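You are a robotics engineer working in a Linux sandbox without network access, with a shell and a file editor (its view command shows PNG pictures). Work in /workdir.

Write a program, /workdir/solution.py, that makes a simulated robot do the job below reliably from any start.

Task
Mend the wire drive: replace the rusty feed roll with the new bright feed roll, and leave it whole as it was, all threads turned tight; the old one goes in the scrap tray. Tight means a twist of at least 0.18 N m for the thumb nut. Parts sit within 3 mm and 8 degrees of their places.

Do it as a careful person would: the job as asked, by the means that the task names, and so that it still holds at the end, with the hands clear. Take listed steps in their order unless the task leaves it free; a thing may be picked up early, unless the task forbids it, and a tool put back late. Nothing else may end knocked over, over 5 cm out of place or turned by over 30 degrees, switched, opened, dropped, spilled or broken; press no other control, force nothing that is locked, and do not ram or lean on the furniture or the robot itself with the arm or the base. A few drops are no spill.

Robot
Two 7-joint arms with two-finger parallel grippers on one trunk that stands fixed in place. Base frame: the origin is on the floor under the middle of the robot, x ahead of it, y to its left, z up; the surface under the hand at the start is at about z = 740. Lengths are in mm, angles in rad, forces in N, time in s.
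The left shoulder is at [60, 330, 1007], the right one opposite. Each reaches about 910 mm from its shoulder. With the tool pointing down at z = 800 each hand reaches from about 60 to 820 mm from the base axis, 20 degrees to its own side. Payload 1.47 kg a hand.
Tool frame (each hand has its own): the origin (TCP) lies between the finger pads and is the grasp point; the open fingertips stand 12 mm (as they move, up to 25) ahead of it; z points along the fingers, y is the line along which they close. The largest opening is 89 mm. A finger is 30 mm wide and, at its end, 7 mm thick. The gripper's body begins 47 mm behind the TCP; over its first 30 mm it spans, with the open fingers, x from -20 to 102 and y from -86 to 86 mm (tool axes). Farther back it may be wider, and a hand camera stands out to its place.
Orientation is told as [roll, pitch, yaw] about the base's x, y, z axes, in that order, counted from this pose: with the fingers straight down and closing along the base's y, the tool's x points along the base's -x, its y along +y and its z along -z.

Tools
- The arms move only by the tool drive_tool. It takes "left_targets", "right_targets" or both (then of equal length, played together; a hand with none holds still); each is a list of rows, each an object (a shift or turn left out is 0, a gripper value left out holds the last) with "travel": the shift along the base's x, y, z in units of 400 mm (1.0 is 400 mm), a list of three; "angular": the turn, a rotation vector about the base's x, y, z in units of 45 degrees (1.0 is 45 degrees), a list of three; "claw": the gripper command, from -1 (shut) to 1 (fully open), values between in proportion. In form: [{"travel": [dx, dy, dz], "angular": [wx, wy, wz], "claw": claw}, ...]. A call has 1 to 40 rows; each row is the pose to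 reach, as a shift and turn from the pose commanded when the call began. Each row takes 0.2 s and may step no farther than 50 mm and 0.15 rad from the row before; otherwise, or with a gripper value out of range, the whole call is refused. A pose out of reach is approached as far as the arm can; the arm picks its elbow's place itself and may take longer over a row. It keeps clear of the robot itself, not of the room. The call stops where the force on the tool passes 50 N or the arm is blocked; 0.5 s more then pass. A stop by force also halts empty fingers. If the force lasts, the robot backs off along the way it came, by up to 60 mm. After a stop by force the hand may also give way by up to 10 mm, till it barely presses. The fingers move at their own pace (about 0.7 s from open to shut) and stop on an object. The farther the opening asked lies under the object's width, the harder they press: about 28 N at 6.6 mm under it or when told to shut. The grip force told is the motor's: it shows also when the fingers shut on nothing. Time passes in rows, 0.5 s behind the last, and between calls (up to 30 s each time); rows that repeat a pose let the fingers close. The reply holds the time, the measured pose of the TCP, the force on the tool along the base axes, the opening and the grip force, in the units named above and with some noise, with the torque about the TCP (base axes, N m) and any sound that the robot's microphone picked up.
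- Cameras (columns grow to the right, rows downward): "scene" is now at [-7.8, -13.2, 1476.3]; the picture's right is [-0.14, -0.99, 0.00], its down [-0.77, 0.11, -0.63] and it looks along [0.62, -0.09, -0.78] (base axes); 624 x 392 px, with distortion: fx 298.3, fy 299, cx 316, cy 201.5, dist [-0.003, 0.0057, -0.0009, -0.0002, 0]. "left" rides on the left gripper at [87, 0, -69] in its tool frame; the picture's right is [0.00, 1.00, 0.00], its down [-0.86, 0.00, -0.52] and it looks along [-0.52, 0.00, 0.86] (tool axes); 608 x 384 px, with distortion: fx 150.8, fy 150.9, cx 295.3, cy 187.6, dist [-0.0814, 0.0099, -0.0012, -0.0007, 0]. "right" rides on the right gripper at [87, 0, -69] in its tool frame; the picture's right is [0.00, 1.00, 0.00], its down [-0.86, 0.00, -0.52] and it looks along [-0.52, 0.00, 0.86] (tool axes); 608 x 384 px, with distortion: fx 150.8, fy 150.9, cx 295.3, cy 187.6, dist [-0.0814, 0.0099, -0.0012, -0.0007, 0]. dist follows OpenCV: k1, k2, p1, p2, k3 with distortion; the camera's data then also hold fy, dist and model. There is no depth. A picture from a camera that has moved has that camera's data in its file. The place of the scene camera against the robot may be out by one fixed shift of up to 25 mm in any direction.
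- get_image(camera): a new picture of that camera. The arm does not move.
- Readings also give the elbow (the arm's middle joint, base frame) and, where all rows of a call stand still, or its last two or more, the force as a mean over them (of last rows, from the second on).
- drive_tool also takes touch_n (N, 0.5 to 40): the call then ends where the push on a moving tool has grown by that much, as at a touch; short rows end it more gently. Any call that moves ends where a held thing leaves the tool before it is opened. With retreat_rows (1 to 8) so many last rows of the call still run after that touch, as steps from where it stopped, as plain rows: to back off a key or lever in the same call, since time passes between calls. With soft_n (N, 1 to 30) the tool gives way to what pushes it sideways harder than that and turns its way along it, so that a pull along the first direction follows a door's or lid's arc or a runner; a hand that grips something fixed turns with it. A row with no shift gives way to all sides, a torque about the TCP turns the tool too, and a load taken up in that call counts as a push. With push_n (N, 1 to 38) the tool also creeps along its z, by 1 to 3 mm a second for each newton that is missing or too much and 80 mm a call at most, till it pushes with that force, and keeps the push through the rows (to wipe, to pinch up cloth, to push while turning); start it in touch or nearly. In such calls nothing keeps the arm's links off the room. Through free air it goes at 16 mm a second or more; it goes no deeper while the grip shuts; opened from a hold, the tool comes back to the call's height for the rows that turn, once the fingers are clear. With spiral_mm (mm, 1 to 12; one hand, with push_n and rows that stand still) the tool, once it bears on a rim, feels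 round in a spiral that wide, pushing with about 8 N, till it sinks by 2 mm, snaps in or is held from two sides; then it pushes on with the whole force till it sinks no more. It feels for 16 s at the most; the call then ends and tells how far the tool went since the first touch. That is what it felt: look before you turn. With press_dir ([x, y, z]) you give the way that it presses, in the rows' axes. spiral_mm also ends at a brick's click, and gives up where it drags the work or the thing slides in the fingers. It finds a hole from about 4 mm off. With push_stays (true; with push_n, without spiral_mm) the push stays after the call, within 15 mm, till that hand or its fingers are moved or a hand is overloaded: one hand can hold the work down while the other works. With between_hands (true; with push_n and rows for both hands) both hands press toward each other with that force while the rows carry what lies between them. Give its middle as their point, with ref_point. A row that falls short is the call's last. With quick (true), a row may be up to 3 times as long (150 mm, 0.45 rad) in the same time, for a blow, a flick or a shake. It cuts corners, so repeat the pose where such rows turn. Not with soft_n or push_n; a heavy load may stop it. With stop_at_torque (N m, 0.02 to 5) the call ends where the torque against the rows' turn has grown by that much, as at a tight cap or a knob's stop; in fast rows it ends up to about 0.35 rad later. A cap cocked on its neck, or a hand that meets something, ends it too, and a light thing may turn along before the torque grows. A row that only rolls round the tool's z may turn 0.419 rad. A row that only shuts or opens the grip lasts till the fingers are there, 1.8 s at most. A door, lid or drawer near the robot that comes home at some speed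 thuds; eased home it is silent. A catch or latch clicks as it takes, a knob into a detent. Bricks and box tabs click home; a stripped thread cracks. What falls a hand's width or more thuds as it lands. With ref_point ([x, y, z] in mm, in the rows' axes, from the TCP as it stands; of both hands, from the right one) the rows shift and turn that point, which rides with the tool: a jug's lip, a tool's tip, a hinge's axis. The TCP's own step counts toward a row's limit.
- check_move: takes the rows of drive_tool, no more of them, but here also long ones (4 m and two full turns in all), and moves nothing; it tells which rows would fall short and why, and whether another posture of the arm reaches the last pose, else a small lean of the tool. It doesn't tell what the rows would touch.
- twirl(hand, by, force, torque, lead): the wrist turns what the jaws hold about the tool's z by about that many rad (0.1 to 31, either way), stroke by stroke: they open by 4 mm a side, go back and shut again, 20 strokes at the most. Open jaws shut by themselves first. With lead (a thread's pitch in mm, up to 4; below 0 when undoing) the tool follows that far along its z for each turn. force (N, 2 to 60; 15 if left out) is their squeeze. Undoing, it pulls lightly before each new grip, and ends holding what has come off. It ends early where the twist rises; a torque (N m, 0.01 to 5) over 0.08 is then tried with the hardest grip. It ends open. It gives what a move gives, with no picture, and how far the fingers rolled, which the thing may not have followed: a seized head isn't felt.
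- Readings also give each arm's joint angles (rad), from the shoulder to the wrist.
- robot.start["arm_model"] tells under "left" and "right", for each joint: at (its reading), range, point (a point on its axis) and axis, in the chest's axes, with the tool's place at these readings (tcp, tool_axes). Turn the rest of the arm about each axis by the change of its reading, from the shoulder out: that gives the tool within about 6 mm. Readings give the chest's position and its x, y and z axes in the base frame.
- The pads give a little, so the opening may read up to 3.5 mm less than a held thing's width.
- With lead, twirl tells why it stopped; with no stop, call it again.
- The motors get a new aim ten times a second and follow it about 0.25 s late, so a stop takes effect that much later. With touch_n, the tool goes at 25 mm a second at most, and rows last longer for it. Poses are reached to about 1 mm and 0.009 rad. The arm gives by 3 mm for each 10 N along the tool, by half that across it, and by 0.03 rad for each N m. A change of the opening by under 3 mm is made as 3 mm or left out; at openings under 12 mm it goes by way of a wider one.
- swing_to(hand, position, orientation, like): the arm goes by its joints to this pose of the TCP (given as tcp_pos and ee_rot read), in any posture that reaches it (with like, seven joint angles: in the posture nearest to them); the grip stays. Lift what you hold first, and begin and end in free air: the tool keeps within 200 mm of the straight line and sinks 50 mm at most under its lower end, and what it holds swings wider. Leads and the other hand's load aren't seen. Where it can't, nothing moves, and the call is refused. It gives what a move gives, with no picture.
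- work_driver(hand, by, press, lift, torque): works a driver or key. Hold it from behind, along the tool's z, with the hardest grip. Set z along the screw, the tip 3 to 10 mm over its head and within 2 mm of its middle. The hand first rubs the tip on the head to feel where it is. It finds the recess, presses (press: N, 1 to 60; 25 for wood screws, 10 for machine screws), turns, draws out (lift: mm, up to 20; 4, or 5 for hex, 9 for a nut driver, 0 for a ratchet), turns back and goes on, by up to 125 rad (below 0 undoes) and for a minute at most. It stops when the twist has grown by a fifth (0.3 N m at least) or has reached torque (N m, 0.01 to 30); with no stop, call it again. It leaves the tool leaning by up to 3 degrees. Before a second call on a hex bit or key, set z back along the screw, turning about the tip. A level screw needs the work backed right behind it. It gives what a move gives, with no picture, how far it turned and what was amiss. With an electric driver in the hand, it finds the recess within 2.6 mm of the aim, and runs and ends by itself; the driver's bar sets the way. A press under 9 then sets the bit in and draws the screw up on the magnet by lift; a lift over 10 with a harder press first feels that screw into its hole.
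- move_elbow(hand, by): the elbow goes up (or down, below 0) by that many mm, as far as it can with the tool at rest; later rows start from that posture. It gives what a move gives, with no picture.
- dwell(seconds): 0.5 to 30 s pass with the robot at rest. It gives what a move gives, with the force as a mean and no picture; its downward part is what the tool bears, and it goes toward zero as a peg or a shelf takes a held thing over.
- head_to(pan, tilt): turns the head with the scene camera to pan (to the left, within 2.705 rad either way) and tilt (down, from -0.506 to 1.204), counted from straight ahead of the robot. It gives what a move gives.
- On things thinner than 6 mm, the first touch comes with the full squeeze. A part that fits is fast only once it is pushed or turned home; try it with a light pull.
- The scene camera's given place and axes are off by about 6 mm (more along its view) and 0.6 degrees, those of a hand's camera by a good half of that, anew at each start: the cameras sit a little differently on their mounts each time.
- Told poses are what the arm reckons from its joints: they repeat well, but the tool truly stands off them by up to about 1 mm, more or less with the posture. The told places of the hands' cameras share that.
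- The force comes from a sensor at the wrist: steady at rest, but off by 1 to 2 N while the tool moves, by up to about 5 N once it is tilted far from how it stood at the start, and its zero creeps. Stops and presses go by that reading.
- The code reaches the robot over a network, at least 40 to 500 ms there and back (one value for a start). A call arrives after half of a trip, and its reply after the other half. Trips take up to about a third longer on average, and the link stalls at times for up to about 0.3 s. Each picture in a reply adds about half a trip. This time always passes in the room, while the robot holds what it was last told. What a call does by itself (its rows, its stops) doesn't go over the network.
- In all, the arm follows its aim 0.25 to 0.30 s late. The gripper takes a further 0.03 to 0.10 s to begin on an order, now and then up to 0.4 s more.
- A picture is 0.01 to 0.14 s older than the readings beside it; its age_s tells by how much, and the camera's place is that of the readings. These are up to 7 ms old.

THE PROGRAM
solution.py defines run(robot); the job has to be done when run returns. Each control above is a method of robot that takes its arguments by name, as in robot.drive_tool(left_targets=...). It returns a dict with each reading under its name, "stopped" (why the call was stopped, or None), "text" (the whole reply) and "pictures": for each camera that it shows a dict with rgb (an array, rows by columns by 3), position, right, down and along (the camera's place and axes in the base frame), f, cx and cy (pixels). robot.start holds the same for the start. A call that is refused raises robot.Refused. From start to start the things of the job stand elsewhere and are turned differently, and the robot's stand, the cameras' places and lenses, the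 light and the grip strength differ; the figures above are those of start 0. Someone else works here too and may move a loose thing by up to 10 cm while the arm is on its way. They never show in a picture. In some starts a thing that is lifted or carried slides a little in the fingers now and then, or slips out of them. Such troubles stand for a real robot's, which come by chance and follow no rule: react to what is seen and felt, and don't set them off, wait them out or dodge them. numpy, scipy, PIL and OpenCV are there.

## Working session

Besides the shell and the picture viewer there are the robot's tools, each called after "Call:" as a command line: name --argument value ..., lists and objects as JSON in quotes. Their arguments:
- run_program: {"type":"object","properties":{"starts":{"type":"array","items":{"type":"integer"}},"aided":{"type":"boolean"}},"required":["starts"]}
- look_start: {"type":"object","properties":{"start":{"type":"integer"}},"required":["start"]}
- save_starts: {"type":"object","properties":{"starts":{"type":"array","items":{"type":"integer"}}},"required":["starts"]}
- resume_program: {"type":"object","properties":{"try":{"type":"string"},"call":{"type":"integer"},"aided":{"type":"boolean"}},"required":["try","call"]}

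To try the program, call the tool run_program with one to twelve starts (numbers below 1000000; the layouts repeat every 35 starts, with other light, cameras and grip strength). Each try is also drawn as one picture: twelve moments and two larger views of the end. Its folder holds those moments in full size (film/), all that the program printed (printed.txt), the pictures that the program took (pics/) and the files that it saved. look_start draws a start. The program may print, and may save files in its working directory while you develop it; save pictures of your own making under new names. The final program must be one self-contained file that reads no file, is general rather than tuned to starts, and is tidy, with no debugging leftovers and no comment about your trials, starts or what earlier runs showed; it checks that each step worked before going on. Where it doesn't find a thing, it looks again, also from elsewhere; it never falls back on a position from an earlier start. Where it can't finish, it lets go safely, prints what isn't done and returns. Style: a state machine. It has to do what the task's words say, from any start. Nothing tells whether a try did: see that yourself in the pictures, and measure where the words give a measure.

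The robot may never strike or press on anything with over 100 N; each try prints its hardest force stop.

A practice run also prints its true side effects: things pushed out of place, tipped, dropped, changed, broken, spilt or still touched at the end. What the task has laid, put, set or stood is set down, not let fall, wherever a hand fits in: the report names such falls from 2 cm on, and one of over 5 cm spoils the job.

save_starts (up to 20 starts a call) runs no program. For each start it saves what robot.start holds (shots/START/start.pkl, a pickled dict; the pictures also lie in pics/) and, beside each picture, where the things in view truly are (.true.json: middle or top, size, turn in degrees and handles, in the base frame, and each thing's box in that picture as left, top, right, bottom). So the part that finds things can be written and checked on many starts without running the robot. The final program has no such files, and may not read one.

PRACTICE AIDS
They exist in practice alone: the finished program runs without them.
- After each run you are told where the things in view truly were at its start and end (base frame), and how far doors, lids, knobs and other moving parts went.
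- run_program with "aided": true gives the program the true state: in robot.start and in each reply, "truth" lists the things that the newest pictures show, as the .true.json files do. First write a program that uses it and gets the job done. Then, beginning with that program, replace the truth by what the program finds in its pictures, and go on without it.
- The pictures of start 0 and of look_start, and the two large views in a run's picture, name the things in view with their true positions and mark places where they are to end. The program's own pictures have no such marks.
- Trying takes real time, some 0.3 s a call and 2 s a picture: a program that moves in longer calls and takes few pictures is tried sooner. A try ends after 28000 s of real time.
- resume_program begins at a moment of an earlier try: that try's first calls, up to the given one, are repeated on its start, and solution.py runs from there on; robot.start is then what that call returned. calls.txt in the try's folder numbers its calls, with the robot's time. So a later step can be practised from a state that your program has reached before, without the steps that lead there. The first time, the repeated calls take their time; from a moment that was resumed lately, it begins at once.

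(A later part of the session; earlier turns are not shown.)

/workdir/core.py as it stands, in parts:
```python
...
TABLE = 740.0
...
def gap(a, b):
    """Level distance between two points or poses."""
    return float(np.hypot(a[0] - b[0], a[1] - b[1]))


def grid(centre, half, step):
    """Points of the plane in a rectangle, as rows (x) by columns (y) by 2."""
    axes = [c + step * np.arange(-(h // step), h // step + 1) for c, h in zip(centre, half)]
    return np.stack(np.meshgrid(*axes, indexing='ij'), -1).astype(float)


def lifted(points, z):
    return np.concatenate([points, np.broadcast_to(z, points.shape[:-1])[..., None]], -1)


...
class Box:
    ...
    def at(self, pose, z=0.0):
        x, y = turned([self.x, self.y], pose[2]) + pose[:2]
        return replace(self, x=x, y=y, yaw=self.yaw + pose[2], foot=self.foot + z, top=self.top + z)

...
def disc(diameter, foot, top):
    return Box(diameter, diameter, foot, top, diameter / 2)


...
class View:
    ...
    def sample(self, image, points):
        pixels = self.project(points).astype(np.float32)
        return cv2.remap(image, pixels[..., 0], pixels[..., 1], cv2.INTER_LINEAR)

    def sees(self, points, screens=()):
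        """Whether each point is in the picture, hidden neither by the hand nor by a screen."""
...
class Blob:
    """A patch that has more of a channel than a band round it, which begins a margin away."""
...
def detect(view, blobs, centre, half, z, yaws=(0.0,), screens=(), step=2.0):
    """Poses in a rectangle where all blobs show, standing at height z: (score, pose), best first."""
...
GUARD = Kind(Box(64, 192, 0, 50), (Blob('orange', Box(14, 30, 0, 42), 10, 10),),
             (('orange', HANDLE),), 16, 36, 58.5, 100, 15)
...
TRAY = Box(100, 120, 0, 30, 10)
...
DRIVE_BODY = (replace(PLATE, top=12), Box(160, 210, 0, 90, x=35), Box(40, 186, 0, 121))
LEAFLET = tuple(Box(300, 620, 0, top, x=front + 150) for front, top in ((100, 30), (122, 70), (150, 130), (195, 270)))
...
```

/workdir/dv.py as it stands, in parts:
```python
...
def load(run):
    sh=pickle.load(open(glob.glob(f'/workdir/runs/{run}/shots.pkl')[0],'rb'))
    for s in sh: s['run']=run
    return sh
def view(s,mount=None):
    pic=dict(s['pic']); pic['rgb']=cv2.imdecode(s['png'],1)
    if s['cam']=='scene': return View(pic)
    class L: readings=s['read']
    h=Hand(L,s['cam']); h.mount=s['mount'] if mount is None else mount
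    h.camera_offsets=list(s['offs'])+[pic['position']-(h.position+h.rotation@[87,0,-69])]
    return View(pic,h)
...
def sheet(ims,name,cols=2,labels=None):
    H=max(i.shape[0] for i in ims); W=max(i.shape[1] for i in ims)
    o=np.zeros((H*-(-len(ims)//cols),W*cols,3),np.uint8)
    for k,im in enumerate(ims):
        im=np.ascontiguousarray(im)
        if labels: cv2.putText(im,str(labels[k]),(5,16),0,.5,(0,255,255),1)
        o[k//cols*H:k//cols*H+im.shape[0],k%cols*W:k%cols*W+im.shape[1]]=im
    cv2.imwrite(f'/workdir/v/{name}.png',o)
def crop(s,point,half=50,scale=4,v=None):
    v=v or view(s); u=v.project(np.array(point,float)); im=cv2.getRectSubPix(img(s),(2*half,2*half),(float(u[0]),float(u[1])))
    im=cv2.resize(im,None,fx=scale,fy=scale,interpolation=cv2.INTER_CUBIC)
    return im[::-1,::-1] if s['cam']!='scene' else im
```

Call:
run_program --starts '[36,39,41,44,45,47,49,52,55,59,63,66]' --aided true

```text
start 36: the program ran to its end; ended at 63 s after 51 calls; force stops 0; side effects: none; picture: runs/019_start36/film.png
truly, at the start (base frame, mm): bright feed roll middle [668.0, 133.0, 817.0], turned -90.0 degrees; bright feed roll middle [485.0, 234.0, 747.0], turned 111.0 degrees; axle bridge middle [668.0, 100.0, 841.0], turned -90.0 degrees; thumb nut middle [668.0, 133.0, 853.0], turned -90.0 degrees; thumb nut middle [668.0, 67.0, 853.0], turned -90.0 degrees; finger guard middle [660.0, 100.0, 865.0], turned -90.0 degrees; rusty feed roll middle [668.0, 67.0, 817.0], turned -90.0 degrees; scrap top [638.0, -160.0, 744.0], turned -90.0 degrees
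truly, at the end (base frame, mm): bright feed roll middle [668.0, 133.0, 817.0], turned -90.0 degrees; brass spacer middle [668.0, 133.0, 830.0], turned -90.0 degrees; bright feed roll middle [485.0, 234.0, 747.0], turned 111.0 degrees; axle bridge middle [668.0, 100.0, 841.0], turned -90.0 degrees; thumb nut middle [668.0, 133.0, 853.0], turned -90.0 degrees; thumb nut middle [668.0, 67.0, 853.0], turned -90.0 degrees; finger guard middle [660.0, 100.0, 865.0], turned -90.0 degrees; rusty feed roll middle [668.0, 67.0, 817.0], turned -90.0 degrees; scrap top [638.0, -160.0, 744.0], turned -90.0 degrees; scrap tray middle [638.0, -160.0, 755.0], turned -90.0 degrees; leaflet middle [913.0, 101.0, 873.0], turned -89.0 degrees
q 0.9879194630872483

start 39: the program ran to its end; ended at 46 s after 41 calls; force stops 0; side effects: none; picture: runs/019_start39/film.png
truly, at the start (base frame, mm): bright feed roll middle [618.0, 33.0, 817.0], turned -90.0 degrees; bright feed roll middle [536.0, 220.0, 747.0], turned -179.0 degrees; axle bridge middle [618.0, 0.0, 841.0], turned -90.0 degrees; thumb nut middle [618.0, 33.0, 853.0], turned -90.0 degrees; thumb nut middle [618.0, -33.0, 853.0], turned -90.0 degrees; finger guard middle [610.0, 0.0, 865.0], turned -90.0 degrees; rusty feed roll middle [618.0, -33.0, 817.0], turned -90.0 degrees; scrap top [588.0, -260.0, 744.0], turned -90.0 degrees
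truly, at the end (base frame, mm): bright feed roll middle [618.0, 33.0, 817.0], turned -90.0 degrees; bright feed roll middle [536.0, 220.0, 747.0], turned -179.0 degrees; axle bridge middle [618.0, 0.0, 841.0], turned -90.0 degrees; thumb nut middle [618.0, 33.0, 853.0], turned -90.0 degrees; thumb nut middle [618.0, -33.0, 853.0], turned -90.0 degrees; finger guard middle [610.0, 0.0, 865.0], turned -90.0 degrees; rusty feed roll middle [618.0, -33.0, 817.0], turned -90.0 degrees; scrap top [588.0, -260.0, 744.0], turned -90.0 degrees; leaflet middle [843.0, -63.0, 873.0], turned -86.0 degrees; scrap tray middle [588.0, -260.0, 755.0], turned -90.0 degrees
q 0.9946164199192463

start 41: the program ran to its end; ended at 58 s after 51 calls; force stops 0; side effects: none; picture: runs/019_start41/film.png
truly, at the start (base frame, mm): bright feed roll middle [618.0, 83.0, 817.0], turned -90.0 degrees; bright feed roll middle [434.0, 241.0, 747.0], turned -123.0 degrees; axle bridge middle [618.0, 50.0, 841.0], turned -90.0 degrees; thumb nut middle [618.0, 83.0, 853.0], turned -90.0 degrees; thumb nut middle [618.0, 17.0, 853.0], turned -90.0 degrees; finger guard middle [610.0, 50.0, 865.0], turned -90.0 degrees; rusty feed roll middle [618.0, 17.0, 817.0], turned -90.0 degrees; scrap top [588.0, -210.0, 744.0], turned -90.0 degrees
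truly, at the end (base frame, mm): bright feed roll middle [618.0, 83.0, 817.0], turned -90.0 degrees; brass spacer middle [618.0, 83.0, 830.0], turned -90.0 degrees; bright feed roll middle [434.0, 241.0, 747.0], turned -123.0 degrees; axle bridge middle [618.0, 50.0, 841.0], turned -90.0 degrees; thumb nut middle [618.0, 83.0, 853.0], turned -90.0 degrees; thumb nut middle [618.0, 17.0, 853.0], turned -90.0 degrees; finger guard middle [610.0, 50.0, 865.0], turned -90.0 degrees; rusty feed roll middle [618.0, 17.0, 817.0], turned -90.0 degrees; scrap top [588.0, -210.0, 744.0], turned -90.0 degrees; scrap tray middle [588.0, -210.0, 755.0], turned -90.0 degrees
q 0.9932795698924731

start 44: the program ran to its end; ended at 68 s after 42 calls; force stops 0; side effects: none; picture: runs/019_start44/film.png
truly, at the start (base frame, mm): bright feed roll middle [668.0, 83.0, 817.0], turned -90.0 degrees; bright feed roll middle [594.0, 242.0, 747.0], turned 78.0 degrees; axle bridge middle [668.0, 50.0, 841.0], turned -90.0 degrees; thumb nut middle [668.0, 83.0, 853.0], turned -90.0 degrees; thumb nut middle [668.0, 17.0, 853.0], turned -90.0 degrees; finger guard middle [660.0, 50.0, 865.0], turned -90.0 degrees; rusty feed roll middle [668.0, 17.0, 817.0], turned -90.0 degrees; scrap top [638.0, -210.0, 744.0], turned -90.0 degrees
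truly, at the end (base frame, mm): bright feed roll middle [668.0, 83.0, 817.0], turned -90.0 degrees; brass spacer middle [668.0, 83.0, 830.0], turned -90.0 degrees; bright feed roll middle [594.0, 242.0, 747.0], turned 78.0 degrees; axle bridge middle [668.0, 50.0, 841.0], turned -90.0 degrees; thumb nut middle [668.0, 83.0, 853.0], turned -90.0 degrees; thumb nut middle [668.0, 17.0, 853.0], turned -90.0 degrees; finger guard middle [660.0, 50.0, 865.0], turned -90.0 degrees; rusty feed roll middle [668.0, 17.0, 817.0], turned -90.0 degrees; scrap top [638.0, -210.0, 744.0], turned -90.0 degrees; leaflet middle [900.0, 87.0, 873.0], turned -83.0 degrees
q 0.9919354838709677

start 45: the program ran to its end; ended at 57 s after 40 calls; force stops 0; side effects: none; picture: runs/019_start45/film.png
truly, at the start (base frame, mm): bright feed roll middle [668.0, -67.0, 817.0], turned -90.0 degrees; bright feed roll middle [675.0, 124.0, 747.0], turned -139.0 degrees; axle bridge middle [668.0, -100.0, 841.0], turned -90.0 degrees; thumb nut middle [668.0, -67.0, 853.0], turned -90.0 degrees; thumb nut middle [668.0, -133.0, 853.0], turned -90.0 degrees; finger guard middle [660.0, -100.0, 865.0], turned -90.0 degrees; rusty feed roll middle [668.0, -133.0, 817.0], turned -90.0 degrees; scrap top [638.0, -360.0, 744.0], turned -90.0 degrees
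truly, at the end (base frame, mm): bright feed roll middle [668.0, -67.0, 817.0], turned -90.0 degrees; brass spacer middle [668.0, -67.0, 830.0], turned -90.0 degrees; bright feed roll middle [675.0, 124.0, 747.0], turned -139.0 degrees; brass spacer middle [668.0, -133.0, 830.0], turned -90.0 degrees; axle bridge middle [668.0, -100.0, 841.0], turned -90.0 degrees; thumb nut middle [668.0, -67.0, 853.0], turned -90.0 degrees; thumb nut middle [668.0, -133.0, 853.0], turned -90.0 degrees; finger guard middle [660.0, -100.0, 865.0], turned -90.0 degrees; rusty feed roll middle [668.0, -133.0, 817.0], turned -90.0 degrees; scrap top [638.0, -360.0, 744.0], turned -90.0 degrees; leaflet middle [902.0, -110.0, 873.0], turned -85.0 degrees
q 0.9744623655913979

start 47: the program ran to its end; ended at 57 s after 48 calls; force stops 0; side effects: none; picture: runs/019_start47/film.png
truly, at the start (base frame, mm): bright feed roll middle [618.0, 233.0, 817.0], turned -90.0 degrees; bright feed roll middle [417.0, 251.0, 747.0], turned -2.0 degrees; axle bridge middle [618.0, 200.0, 841.0], turned -90.0 degrees; thumb nut middle [618.0, 233.0, 853.0], turned -90.0 degrees; thumb nut middle [618.0, 167.0, 853.0], turned -90.0 degrees; finger guard middle [610.0, 200.0, 865.0], turned -90.0 degrees; rusty feed roll middle [618.0, 167.0, 817.0], turned -90.0 degrees; scrap top [588.0, -60.0, 744.0], turned -90.0 degrees; scrap tray middle [588.0, -60.0, 755.0], turned -90.0 degrees
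truly, at the end (base frame, mm): bright feed roll middle [618.0, 233.0, 817.0], turned -90.0 degrees; brass spacer middle [618.0, 233.0, 830.0], turned -90.0 degrees; bright feed roll middle [417.0, 251.0, 747.0], turned -2.0 degrees; brass spacer middle [618.0, 167.0, 830.0], turned -90.0 degrees; axle bridge middle [618.0, 200.0, 841.0], turned -90.0 degrees; thumb nut middle [618.0, 233.0, 853.0], turned -90.0 degrees; thumb nut middle [618.0, 167.0, 853.0], turned -90.0 degrees; finger guard middle [610.0, 200.0, 865.0], turned -90.0 degrees; rusty feed roll middle [618.0, 167.0, 817.0], turned -90.0 degrees; scrap top [588.0, -60.0, 744.0], turned -90.0 degrees; scrap tray middle [588.0, -60.0, 755.0], turned -90.0 degrees
q 0.9946308724832215

start 49: the program ran to its end; ended at 63 s after 38 calls; force stops 0; side effects: none; picture: runs/019_start49/film.png
truly, at the start (base frame, mm): bright feed roll middle [668.0, -17.0, 817.0], turned -90.0 degrees; bright feed roll middle [756.0, 187.0, 747.0], turned -41.0 degrees; axle bridge middle [668.0, -50.0, 841.0], turned -90.0 degrees; thumb nut middle [668.0, -17.0, 853.0], turned -90.0 degrees; thumb nut middle [668.0, -83.0, 853.0], turned -90.0 degrees; finger guard middle [660.0, -50.0, 865.0], turned -90.0 degrees; rusty feed roll middle [668.0, -83.0, 817.0], turned -90.0 degrees; scrap top [638.0, -310.0, 744.0], turned -90.0 degrees
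truly, at the end (base frame, mm): bright feed roll middle [668.0, -17.0, 817.0], turned -90.0 degrees; bright feed roll middle [756.0, 187.0, 747.0], turned -41.0 degrees; brass spacer middle [668.0, -83.0, 830.0], turned -90.0 degrees; axle bridge middle [668.0, -50.0, 841.0], turned -90.0 degrees; thumb nut middle [668.0, -17.0, 853.0], turned -90.0 degrees; thumb nut middle [668.0, -83.0, 853.0], turned -90.0 degrees; finger guard middle [660.0, -50.0, 865.0], turned -90.0 degrees; rusty feed roll middle [668.0, -83.0, 817.0], turned -90.0 degrees; scrap top [638.0, -310.0, 744.0], turned -90.0 degrees; leaflet middle [902.0, -11.0, 873.0], turned -91.0 degrees
q 0.9879194630872483

start 52: the program ran to its end; ended at 66 s after 55 calls; force stops 0; side effects: none; picture: runs/019_start52/film.png
truly, at the start (base frame, mm): bright feed roll middle [618.0, 33.0, 817.0], turned -90.0 degrees; bright feed roll middle [477.0, 75.0, 747.0], turned 161.0 degrees; axle bridge middle [618.0, 0.0, 841.0], turned -90.0 degrees; thumb nut middle [618.0, 33.0, 853.0], turned -90.0 degrees; thumb nut middle [618.0, -33.0, 853.0], turned -90.0 degrees; finger guard middle [610.0, 0.0, 865.0], turned -90.0 degrees; rusty feed roll middle [618.0, -33.0, 817.0], turned -90.0 degrees; scrap top [588.0, -260.0, 744.0], turned -90.0 degrees
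truly, at the end (base frame, mm): bright feed roll middle [618.0, 33.0, 817.0], turned -90.0 degrees; brass spacer middle [618.0, 33.0, 830.0], turned -90.0 degrees; bright feed roll middle [477.0, 75.0, 747.0], turned 161.0 degrees; brass spacer middle [618.0, -33.0, 830.0], turned -90.0 degrees; axle bridge middle [618.0, 0.0, 841.0], turned -90.0 degrees; thumb nut middle [618.0, 33.0, 853.0], turned -90.0 degrees; thumb nut middle [618.0, -33.0, 853.0], turned -90.0 degrees; finger guard middle [610.0, 0.0, 865.0], turned -90.0 degrees; rusty feed roll middle [618.0, -33.0, 817.0], turned -90.0 degrees; scrap top [588.0, -260.0, 744.0], turned -90.0 degrees; leaflet middle [851.0, 87.0, 873.0], turned -81.0 degrees; scrap tray middle [588.0, -260.0, 755.0], turned -90.0 degrees
q 0.9718498659517426

start 55: the program ran to its end; ended at 67 s after 42 calls; force stops 0; side effects: none; picture: runs/019_start55/film.png
truly, at the start (base frame, mm): bright feed roll middle [618.0, 33.0, 817.0], turned -90.0 degrees; bright feed roll middle [616.0, 207.0, 747.0], turned 115.0 degrees; axle bridge middle [618.0, 0.0, 841.0], turned -90.0 degrees; thumb nut middle [618.0, 33.0, 853.0], turned -90.0 degrees; thumb nut middle [618.0, -33.0, 853.0], turned -90.0 degrees; finger guard middle [610.0, 0.0, 865.0], turned -90.0 degrees; rusty feed roll middle [618.0, -33.0, 817.0], turned -90.0 degrees; scrap top [588.0, -260.0, 744.0], turned -90.0 degrees
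truly, at the end (base frame, mm): bright feed roll middle [618.0, 33.0, 817.0], turned -90.0 degrees; brass spacer middle [618.0, 33.0, 830.0], turned -90.0 degrees; bright feed roll middle [616.0, 207.0, 747.0], turned 115.0 degrees; axle bridge middle [618.0, 0.0, 841.0], turned -90.0 degrees; thumb nut middle [618.0, 33.0, 853.0], turned -90.0 degrees; thumb nut middle [618.0, -33.0, 853.0], turned -90.0 degrees; finger guard middle [610.0, 0.0, 865.0], turned -90.0 degrees; rusty feed roll middle [618.0, -33.0, 817.0], turned -90.0 degrees; scrap top [588.0, -260.0, 744.0], turned -90.0 degrees; leaflet middle [839.0, 73.0, 873.0], turned -88.0 degrees; scrap tray middle [588.0, -260.0, 755.0], turned -90.0 degrees
q 0.9878869448183042

start 59: the program ran to its end; ended at 55 s after 41 calls; force stops 0; side effects: none; picture: runs/019_start59/film.png
truly, at the start (base frame, mm): bright feed roll middle [668.0, 83.0, 817.0], turned -90.0 degrees; bright feed roll middle [585.0, 99.0, 747.0], turned -179.0 degrees; axle bridge middle [668.0, 50.0, 841.0], turned -90.0 degrees; thumb nut middle [668.0, 83.0, 853.0], turned -90.0 degrees; thumb nut middle [668.0, 17.0, 853.0], turned -90.0 degrees; finger guard middle [660.0, 50.0, 865.0], turned -90.0 degrees; rusty feed roll middle [668.0, 17.0, 817.0], turned -90.0 degrees; scrap top [638.0, -210.0, 744.0], turned -90.0 degrees; scrap tray middle [638.0, -210.0, 755.0], turned -90.0 degrees
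truly, at the end (base frame, mm): bright feed roll middle [585.0, 99.0, 747.0], turned -179.0 degrees; brass spacer middle [668.0, 17.0, 830.0], turned -90.0 degrees; axle bridge middle [668.0, 50.0, 841.0], turned -90.0 degrees; thumb nut middle [668.0, 83.0, 853.0], turned -90.0 degrees; thumb nut middle [668.0, 17.0, 853.0], turned -90.0 degrees; finger guard middle [660.0, 50.0, 865.0], turned -90.0 degrees; rusty feed roll middle [668.0, 17.0, 817.0], turned -90.0 degrees; scrap top [638.0, -210.0, 744.0], turned -90.0 degrees; leaflet middle [907.0, 17.0, 873.0], turned -88.0 degrees; scrap tray middle [638.0, -210.0, 755.0], turned -90.0 degrees
q 0.990578734858681

start 63: the program ran to its end; ended at 51 s after 41 calls; force stops 0; side effects: none; picture: runs/019_start63/film.png
truly, at the start (base frame, mm): bright feed roll middle [668.0, 83.0, 817.0], turned -90.0 degrees; bright feed roll middle [642.0, 312.0, 747.0], turned -87.0 degrees; axle bridge middle [668.0, 50.0, 841.0], turned -90.0 degrees; thumb nut middle [668.0, 83.0, 853.0], turned -90.0 degrees; thumb nut middle [668.0, 17.0, 853.0], turned -90.0 degrees; finger guard middle [660.0, 50.0, 865.0], turned -90.0 degrees; rusty feed roll middle [668.0, 17.0, 817.0], turned -90.0 degrees; scrap top [638.0, -210.0, 744.0], turned -90.0 degrees; scrap tray middle [638.0, -210.0, 755.0], turned -90.0 degrees
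truly, at the end (base frame, mm): bright feed roll middle [668.0, 83.0, 817.0], turned -90.0 degrees; bright feed roll middle [642.0, 312.0, 747.0], turned -87.0 degrees; axle bridge middle [668.0, 50.0, 841.0], turned -90.0 degrees; thumb nut middle [668.0, 83.0, 853.0], turned -90.0 degrees; thumb nut middle [668.0, 17.0, 853.0], turned -90.0 degrees; finger guard middle [660.0, 50.0, 865.0], turned -90.0 degrees; rusty feed roll middle [668.0, 17.0, 817.0], turned -90.0 degrees; scrap top [638.0, -210.0, 744.0], turned -90.0 degrees; leaflet middle [886.0, -15.0, 873.0], turned -97.0 degrees
q 0.9784656796769852

start 66: the program ran to its end; ended at 63 s after 42 calls; force stops 0; side effects: none; picture: runs/019_start66/film.png
truly, at the start (base frame, mm): bright feed roll middle [668.0, 83.0, 817.0], turned -90.0 degrees; bright feed roll middle [584.0, 241.0, 747.0], turned 86.0 degrees; axle bridge middle [668.0, 50.0, 841.0], turned -90.0 degrees; thumb nut middle [668.0, 83.0, 853.0], turned -90.0 degrees; thumb nut middle [668.0, 17.0, 853.0], turned -90.0 degrees; finger guard middle [660.0, 50.0, 865.0], turned -90.0 degrees; rusty feed roll middle [668.0, 17.0, 817.0], turned -90.0 degrees; scrap top [638.0, -210.0, 744.0], turned -90.0 degrees
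truly, at the end (base frame, mm): bright feed roll middle [668.0, 83.0, 817.0], turned -90.0 degrees; brass spacer middle [668.0, 83.0, 830.0], turned -90.0 degrees; bright feed roll middle [584.0, 241.0, 747.0], turned 86.0 degrees; axle bridge middle [668.0, 50.0, 841.0], turned -90.0 degrees; thumb nut middle [668.0, 83.0, 853.0], turned -90.0 degrees; thumb nut middle [668.0, 17.0, 853.0], turned -90.0 degrees; finger guard middle [660.0, 50.0, 865.0], turned -90.0 degrees; rusty feed roll middle [668.0, 17.0, 817.0], turned -90.0 degrees; scrap top [638.0, -210.0, 744.0], turned -90.0 degrees; leaflet middle [883.0, 164.0, 873.0], turned -86.0 degrees
q 0.9946164199192463
```

```bash
cd /workdir && python3 - <<'E'
from dv import *
ims=[];lab=[]
for r in sorted(glob.glob('runs/019_*')):
    sh=load(r.split('/')[1])
    R=[o['centre'] for s in sh for o in s['truth'] if 'bright' in o['name'] and o['centre'][2]<760][-1]
    ss=[s for s in sh if s['state']=='low'][:2]+[s for s in sh if s['state']=='high']
    for s in ss:
        ims.append(crop(s,R,22,3)); lab.append(r[-2:]+s['state'][0])
sheet(ims,'a',12,lab)
E
```

```text
(no output)
```

View /workdir/v/a.png

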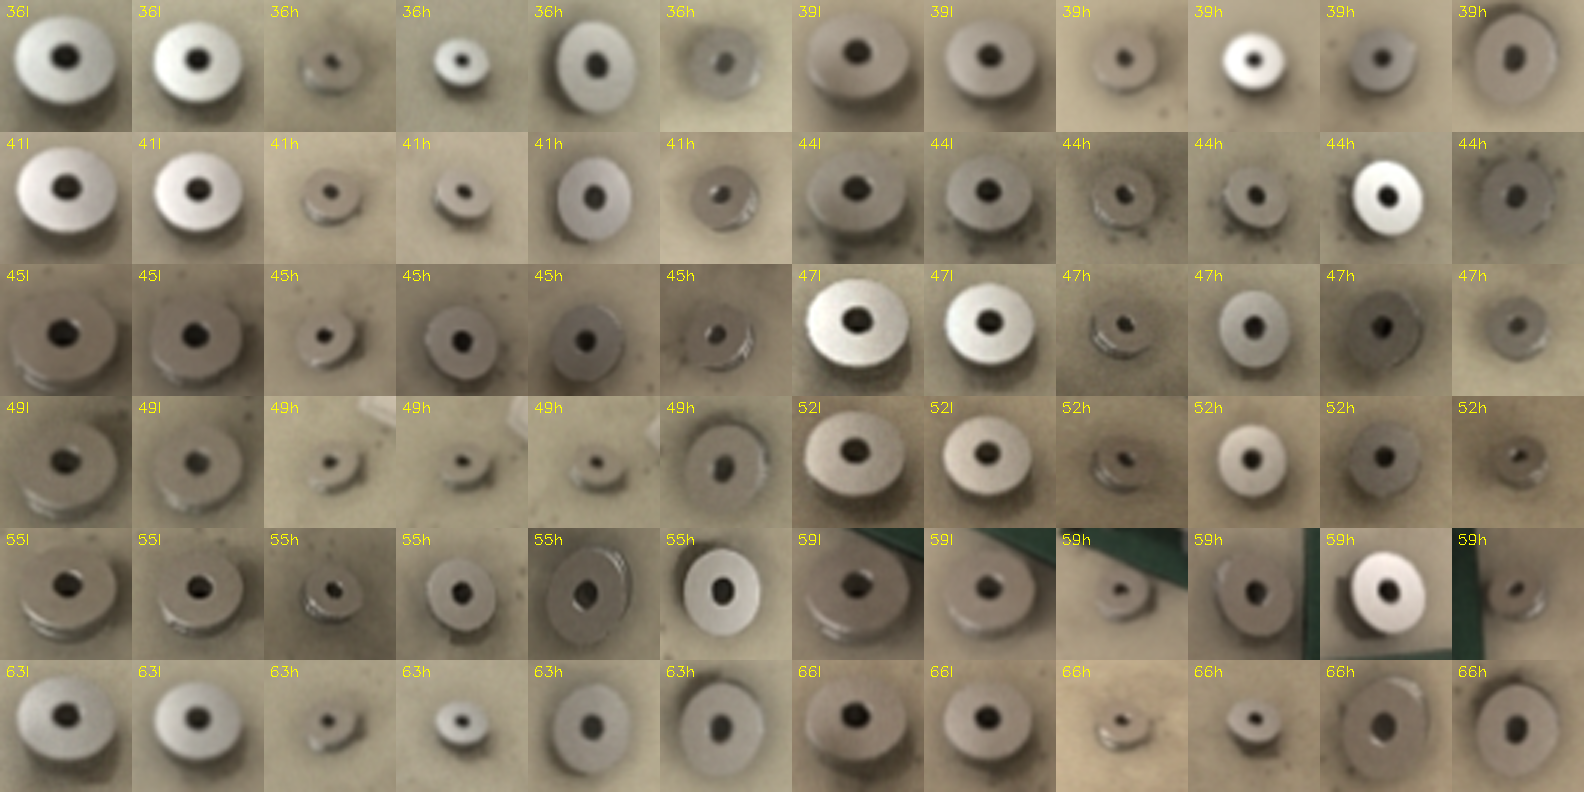

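```bash
cd /workdir && cat > t10.py <<'E'
from dv import *
bore=Blob('shade', disc(8, 0, 14), 4, 8, 0.8)
for r in sorted(glob.glob('runs/019_*')):
    sh=load(r.split('/')[1])
    R=np.array([o['centre'] for s in sh for o in s['truth'] if 'bright' in o['name'] and o['centre'][2]<760][-1])
    d=sh[-1]['drive']; tr=sh[-1]['tray']
    scr=[b.at(d,TABLE) for b in DRIVE_BODY+LEAFLET]+[TRAY.at(tr,TABLE),GUARD.body.at(d+[-8,0,0],840)]
    out=[]
    for s in sh[1:]:
        v=view(s)
        f=detect(v,(bore,),(540,d[1]),(280,450),TABLE,screens=scr)
        def steel(p):
            g=grid(p[:2],(40,40),2); rr=np.linalg.norm(g-p[:2],axis=-1); rgb=v.sample(v.rgb,lifted(g,754)); t=rgb.sum(-1)+.1
            b=(rgb[...,2]-rgb[...,1])/t; seen=v.sees(lifted(g,754),scr)
            m=(rr>27)&(rr<37)&seen
            return (b[(rr>7)&(rr<16)].mean()-np.median(b[m]))*1000 if m.any() else 0
        t=[x for x in f if gap(x[1],R)<8]; n=[x for x in f if gap(x[1],R)>=8]
        out.append('%s[%s|%s]'%(s['state'][:2],'%.1f/%.0f'%(t[0][0],steel(t[0][1])) if t else '-',' '.join('%.1f/%.0f'%(x[0],steel(x[1])) for x in n[:2] if x[0]>.5)))
    print(r[-2:],' '.join(out))
E
python3 t10.py
```

```text
36 fi[1.6/56|1.2/4 1.0/3] v0[1.9/47|0.9/5 0.9/-6] v1[-|1.1/-4 1.0/5] v2[-|0.8/2 0.6/-12] v3[2.0/45|1.1/-2 1.0/0] tr[-|1.6/-5 1.4/4] hi[0.8/15|0.8/-13 0.6/4] hi[1.3/41|1.0/-9 0.8/9] hi[1.6/33|0.7/8] hi[0.7/22|1.0/-12 0.8/-9] lo[2.0/42|1.1/-5 1.0/-8] lo[2.0/42|0.9/-9 0.9/-4] lo[1.5/13|0.9/-16 0.8/1] lo[1.7/38|1.0/-6 0.7/-6] lo[0.7/21|1.1/-11 0.9/-7]
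39 fi[2.0/33|1.2/-8 1.2/2] v0[1.8/22|1.1/-11 0.8/-7] v1[-|1.2/1 1.0/-2] v2[1.6/45|1.2/6 1.0/-1] v3[1.2/33|1.0/-1 0.8/-12] tr[-|1.4/2 1.4/2] hi[1.0/16|1.2/-9 0.7/-4] hi[1.4/48|0.8/3 0.8/0] hi[1.2/33|0.8/-3 0.7/-8] hi[1.1/21|0.9/-8 0.7/-6] lo[1.4/21|1.0/-8 0.7/-0] lo[1.5/28|0.9/-10 0.6/-2]
41 fi[2.0/45|1.1/-2 1.0/8] v0[2.0/36|0.9/-6 0.8/-9] v1[-|0.9/0 0.8/-9] v2[-|1.0/3 0.7/2] v3[2.0/45|1.2/2 1.0/-2] tr[-|1.4/8 1.2/3] hi[1.0/11|0.9/-12 0.6/2] hi[1.3/19|0.9/-12 0.7/-7] hi[1.4/36|] hi[0.8/11|1.2/-15 0.9/-9] lo[1.8/40|1.0/-11 0.7/9] lo[2.0/40|1.2/-5 0.9/-8] lo[1.5/10|1.0/-15 0.6/-8] lo[1.8/38|0.8/-9 0.8/-10] lo[0.7/20|0.9/-10 0.7/-12]
44 fi[-|1.6/33 1.3/5] v0[-|1.5/19 1.1/1] v1[-|1.2/-7 1.2/-7] v2[-|1.0/7 0.9/6] v3[-|2.0/49 1.2/-6] tr[-|1.5/-2 1.2/2] hi[1.1/12|0.9/-15 0.8/-5] hi[1.6/20|1.1/-5 0.8/-8] hi[2.0/48|1.3/9 1.1/1] hi[1.1/23|1.0/-5 1.0/-5] lo[1.5/21|1.5/-13 1.2/-27] lo[1.7/26|1.4/-11 1.2/-8]
45 fi[-|1.6/16 1.3/-0] v0[-|1.5/12 1.2/1] v1[-|1.2/-11 1.2/1] v2[2.0/43|1.0/0 0.9/-14] v3[-|1.2/-10 0.9/0] tr[-|1.4/-10 1.3/-7] hi[1.5/16|1.2/-3 1.0/2] hi[-|1.8/24 1.1/-6] hi[1.5/23|0.9/-16 0.9/-10] hi[0.9/14|1.2/-11 0.9/-6] lo[1.8/9|0.9/-9 0.8/-6] lo[1.8/16|0.8/-7 0.8/-9]
47 fi[2.0/41|1.1/-1 1.1/7] v0[1.9/61|1.1/0 1.0/-5] v1[1.9/48|1.0/5 0.9/6] v2[1.2/44|1.2/2 1.1/4] v3[1.7/36|1.1/0 1.1/8] tr[-|1.3/4 1.2/12] hi[1.2/14|0.8/-1 0.8/-12] hi[1.9/36|0.9/-11 0.7/-9] hi[1.6/14|] hi[0.8/21|1.1/-10 1.0/-14] lo[2.0/44|1.0/-13 0.8/9] lo[2.0/45|1.1/-12 0.8/11] lo[1.4/14|1.1/-11 0.9/-4] lo[1.8/38|1.1/-4 1.1/-4] lo[0.7/23|1.3/-4 1.0/-13]
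49 fi[1.0/12|1.1/-5 0.9/-0] v0[0.7/12|0.9/-7 0.8/-7] v1[-|1.1/-5 1.0/2] v2[1.4/26|1.2/6 1.2/0] v3[0.6/14|1.2/-4 0.9/-0] tr[-|1.4/4 1.4/5] hi[1.0/11|0.9/-3 0.7/19] hi[1.1/12|0.6/17 0.6/19] hi[1.0/11|1.4/-12 1.1/-2] hi[1.1/14|1.0/-16 0.9/-9] lo[1.3/10|0.9/-8] lo[1.1/14|0.9/-8 0.8/-4]
52 fi[2.0/50|1.0/2 1.0/-6] v0[1.8/41|1.1/-7 0.8/-4] v1[1.7/50|1.0/-1 0.8/-17] v2[-|1.2/1 1.0/-1] v3[1.8/38|1.1/-4 1.1/-6] tr[-|1.3/1 1.2/-2] hi[1.0/12|0.8/-16 0.7/-7] hi[2.0/42|0.8/-6 0.6/-12] hi[1.6/31|1.0/-9 0.9/1] hi[0.8/11|1.0/-16 0.8/-3] lo[1.8/40|1.1/-9 0.8/6] lo[1.8/42|0.9/-10 0.7/8] lo[1.2/13|1.0/-9 0.8/-7] lo[1.7/41|1.2/4 0.8/-0] lo[0.8/19|1.0/-21 0.8/-15]
55 fi[-|1.1/-3 1.0/6] v0[1.8/13|1.1/-4 0.9/-3] v1[-|0.7/-11 0.6/-16] v2[-|2.0/46 2.0/46] v3[-|1.4/-6 1.2/2] tr[-|1.2/1 1.2/3] hi[1.4/16|0.8/1 0.7/-6] hi[1.8/24|0.7/10 0.7/-4] hi[1.2/16|0.9/-9 0.8/1] hi[1.9/36|1.4/2 1.1/-4] lo[1.5/8|0.7/-8 0.7/-9] lo[1.6/13|0.8/-7 0.7/-5]
59 fi[2.0/35|1.0/4 1.0/6] v0[1.6/23|1.1/3 0.9/-8] v1[1.6/52|1.0/-3 0.9/4] v2[-|1.0/-0 1.0/2] v3[1.6/32|1.3/3 1.1/-5] tr[-|1.3/4 1.2/-2] hi[1.0/17|1.0/-10 0.8/4] hi[1.4/13|0.9/-8 0.7/-30] hi[2.0/39|1.1/3 1.1/-4] hi[0.8/7|1.0/-10 0.8/-9] lo[1.3/12|0.9/0 0.9/-17] lo[1.3/15|0.8/-11 0.8/-8]
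63 fi[1.1/16|1.1/-3 1.0/4] v0[1.0/14|1.0/-3 1.0/3] v1[-|1.1/-2 1.0/-1] v2[1.5/38|0.9/4 0.8/5] v3[-|1.1/-5 1.1/-1] tr[-|1.3/3 0.9/9] hi[1.0/15|1.1/-9 0.9/0] hi[1.2/37|0.9/-1 0.8/-17] hi[1.3/28|1.2/12 0.9/-14] hi[1.3/24|0.8/-3 0.8/-4] lo[1.7/34|1.3/-9 1.1/-1] lo[1.8/37|1.2/15 1.1/-6]
66 fi[1.8/37|1.1/0 1.0/3] v0[1.5/20|1.0/-6 0.9/-6] v1[1.0/35|1.3/-8 1.0/2] v2[-|1.0/1 0.9/-3] v3[-|1.1/1 1.1/-7] tr[-|1.4/-11 1.3/-3] hi[0.9/14|0.9/-11 0.7/-12] hi[1.4/33|1.0/-3 0.9/-12] hi[1.0/17|0.9/-8 0.7/-13] hi[1.4/24|0.9/2 0.8/-14] lo[1.8/22|1.5/-14 1.3/-28] lo[1.9/28|1.4/-13 1.1/-15]
```

```bash
cd /workdir && cat > t11.py <<'E'
from dv import *
bore=Blob('shade', disc(8, 0, 14), 4, 8, 0.8)
F=[]
for r in sorted(glob.glob('runs/019_*')):
    sh=load(r.split('/')[1])
    R=np.array([o['centre'] for s in sh for o in s['truth'] if 'bright' in o['name'] and o['centre'][2]<760][-1])
    d=sh[-1]['drive']; tr=sh[-1]['tray']; m={s['cam']:s['mount'] for s in sh}
    scr=[b.at(d,TABLE) for b in DRIVE_BODY+LEAFLET]+[TRAY.at(tr,TABLE),GUARD.body.at(d+[-8,0,0],840)]
    for s in sh[1:]:
        v=view(s,m[s['cam']])
        f=detect(v,(bore,),(540,d[1]),(280,450),TABLE,screens=scr)
        for x in [x for x in f if gap(x[1],R)>=12][:1]:
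            g=grid(x[1][:2],(32,32),0.5); p=v.sample(v.rgb,lifted(g,754))
            F.append((x[0],np.clip(p[::-1,::-1,::-1]*170,0,255).astype(np.uint8),'%s%s %.1f %.0f'%(r[-2:],s['state'][:2],x[0],gap(x[1],v.eye))))
F.sort(key=lambda f:-f[0]); F=F[:72]
sheet([f[1] for f in F],'a',12,[f[2] for f in F])
E
python3 t11.py
```

```text
(no output)
```

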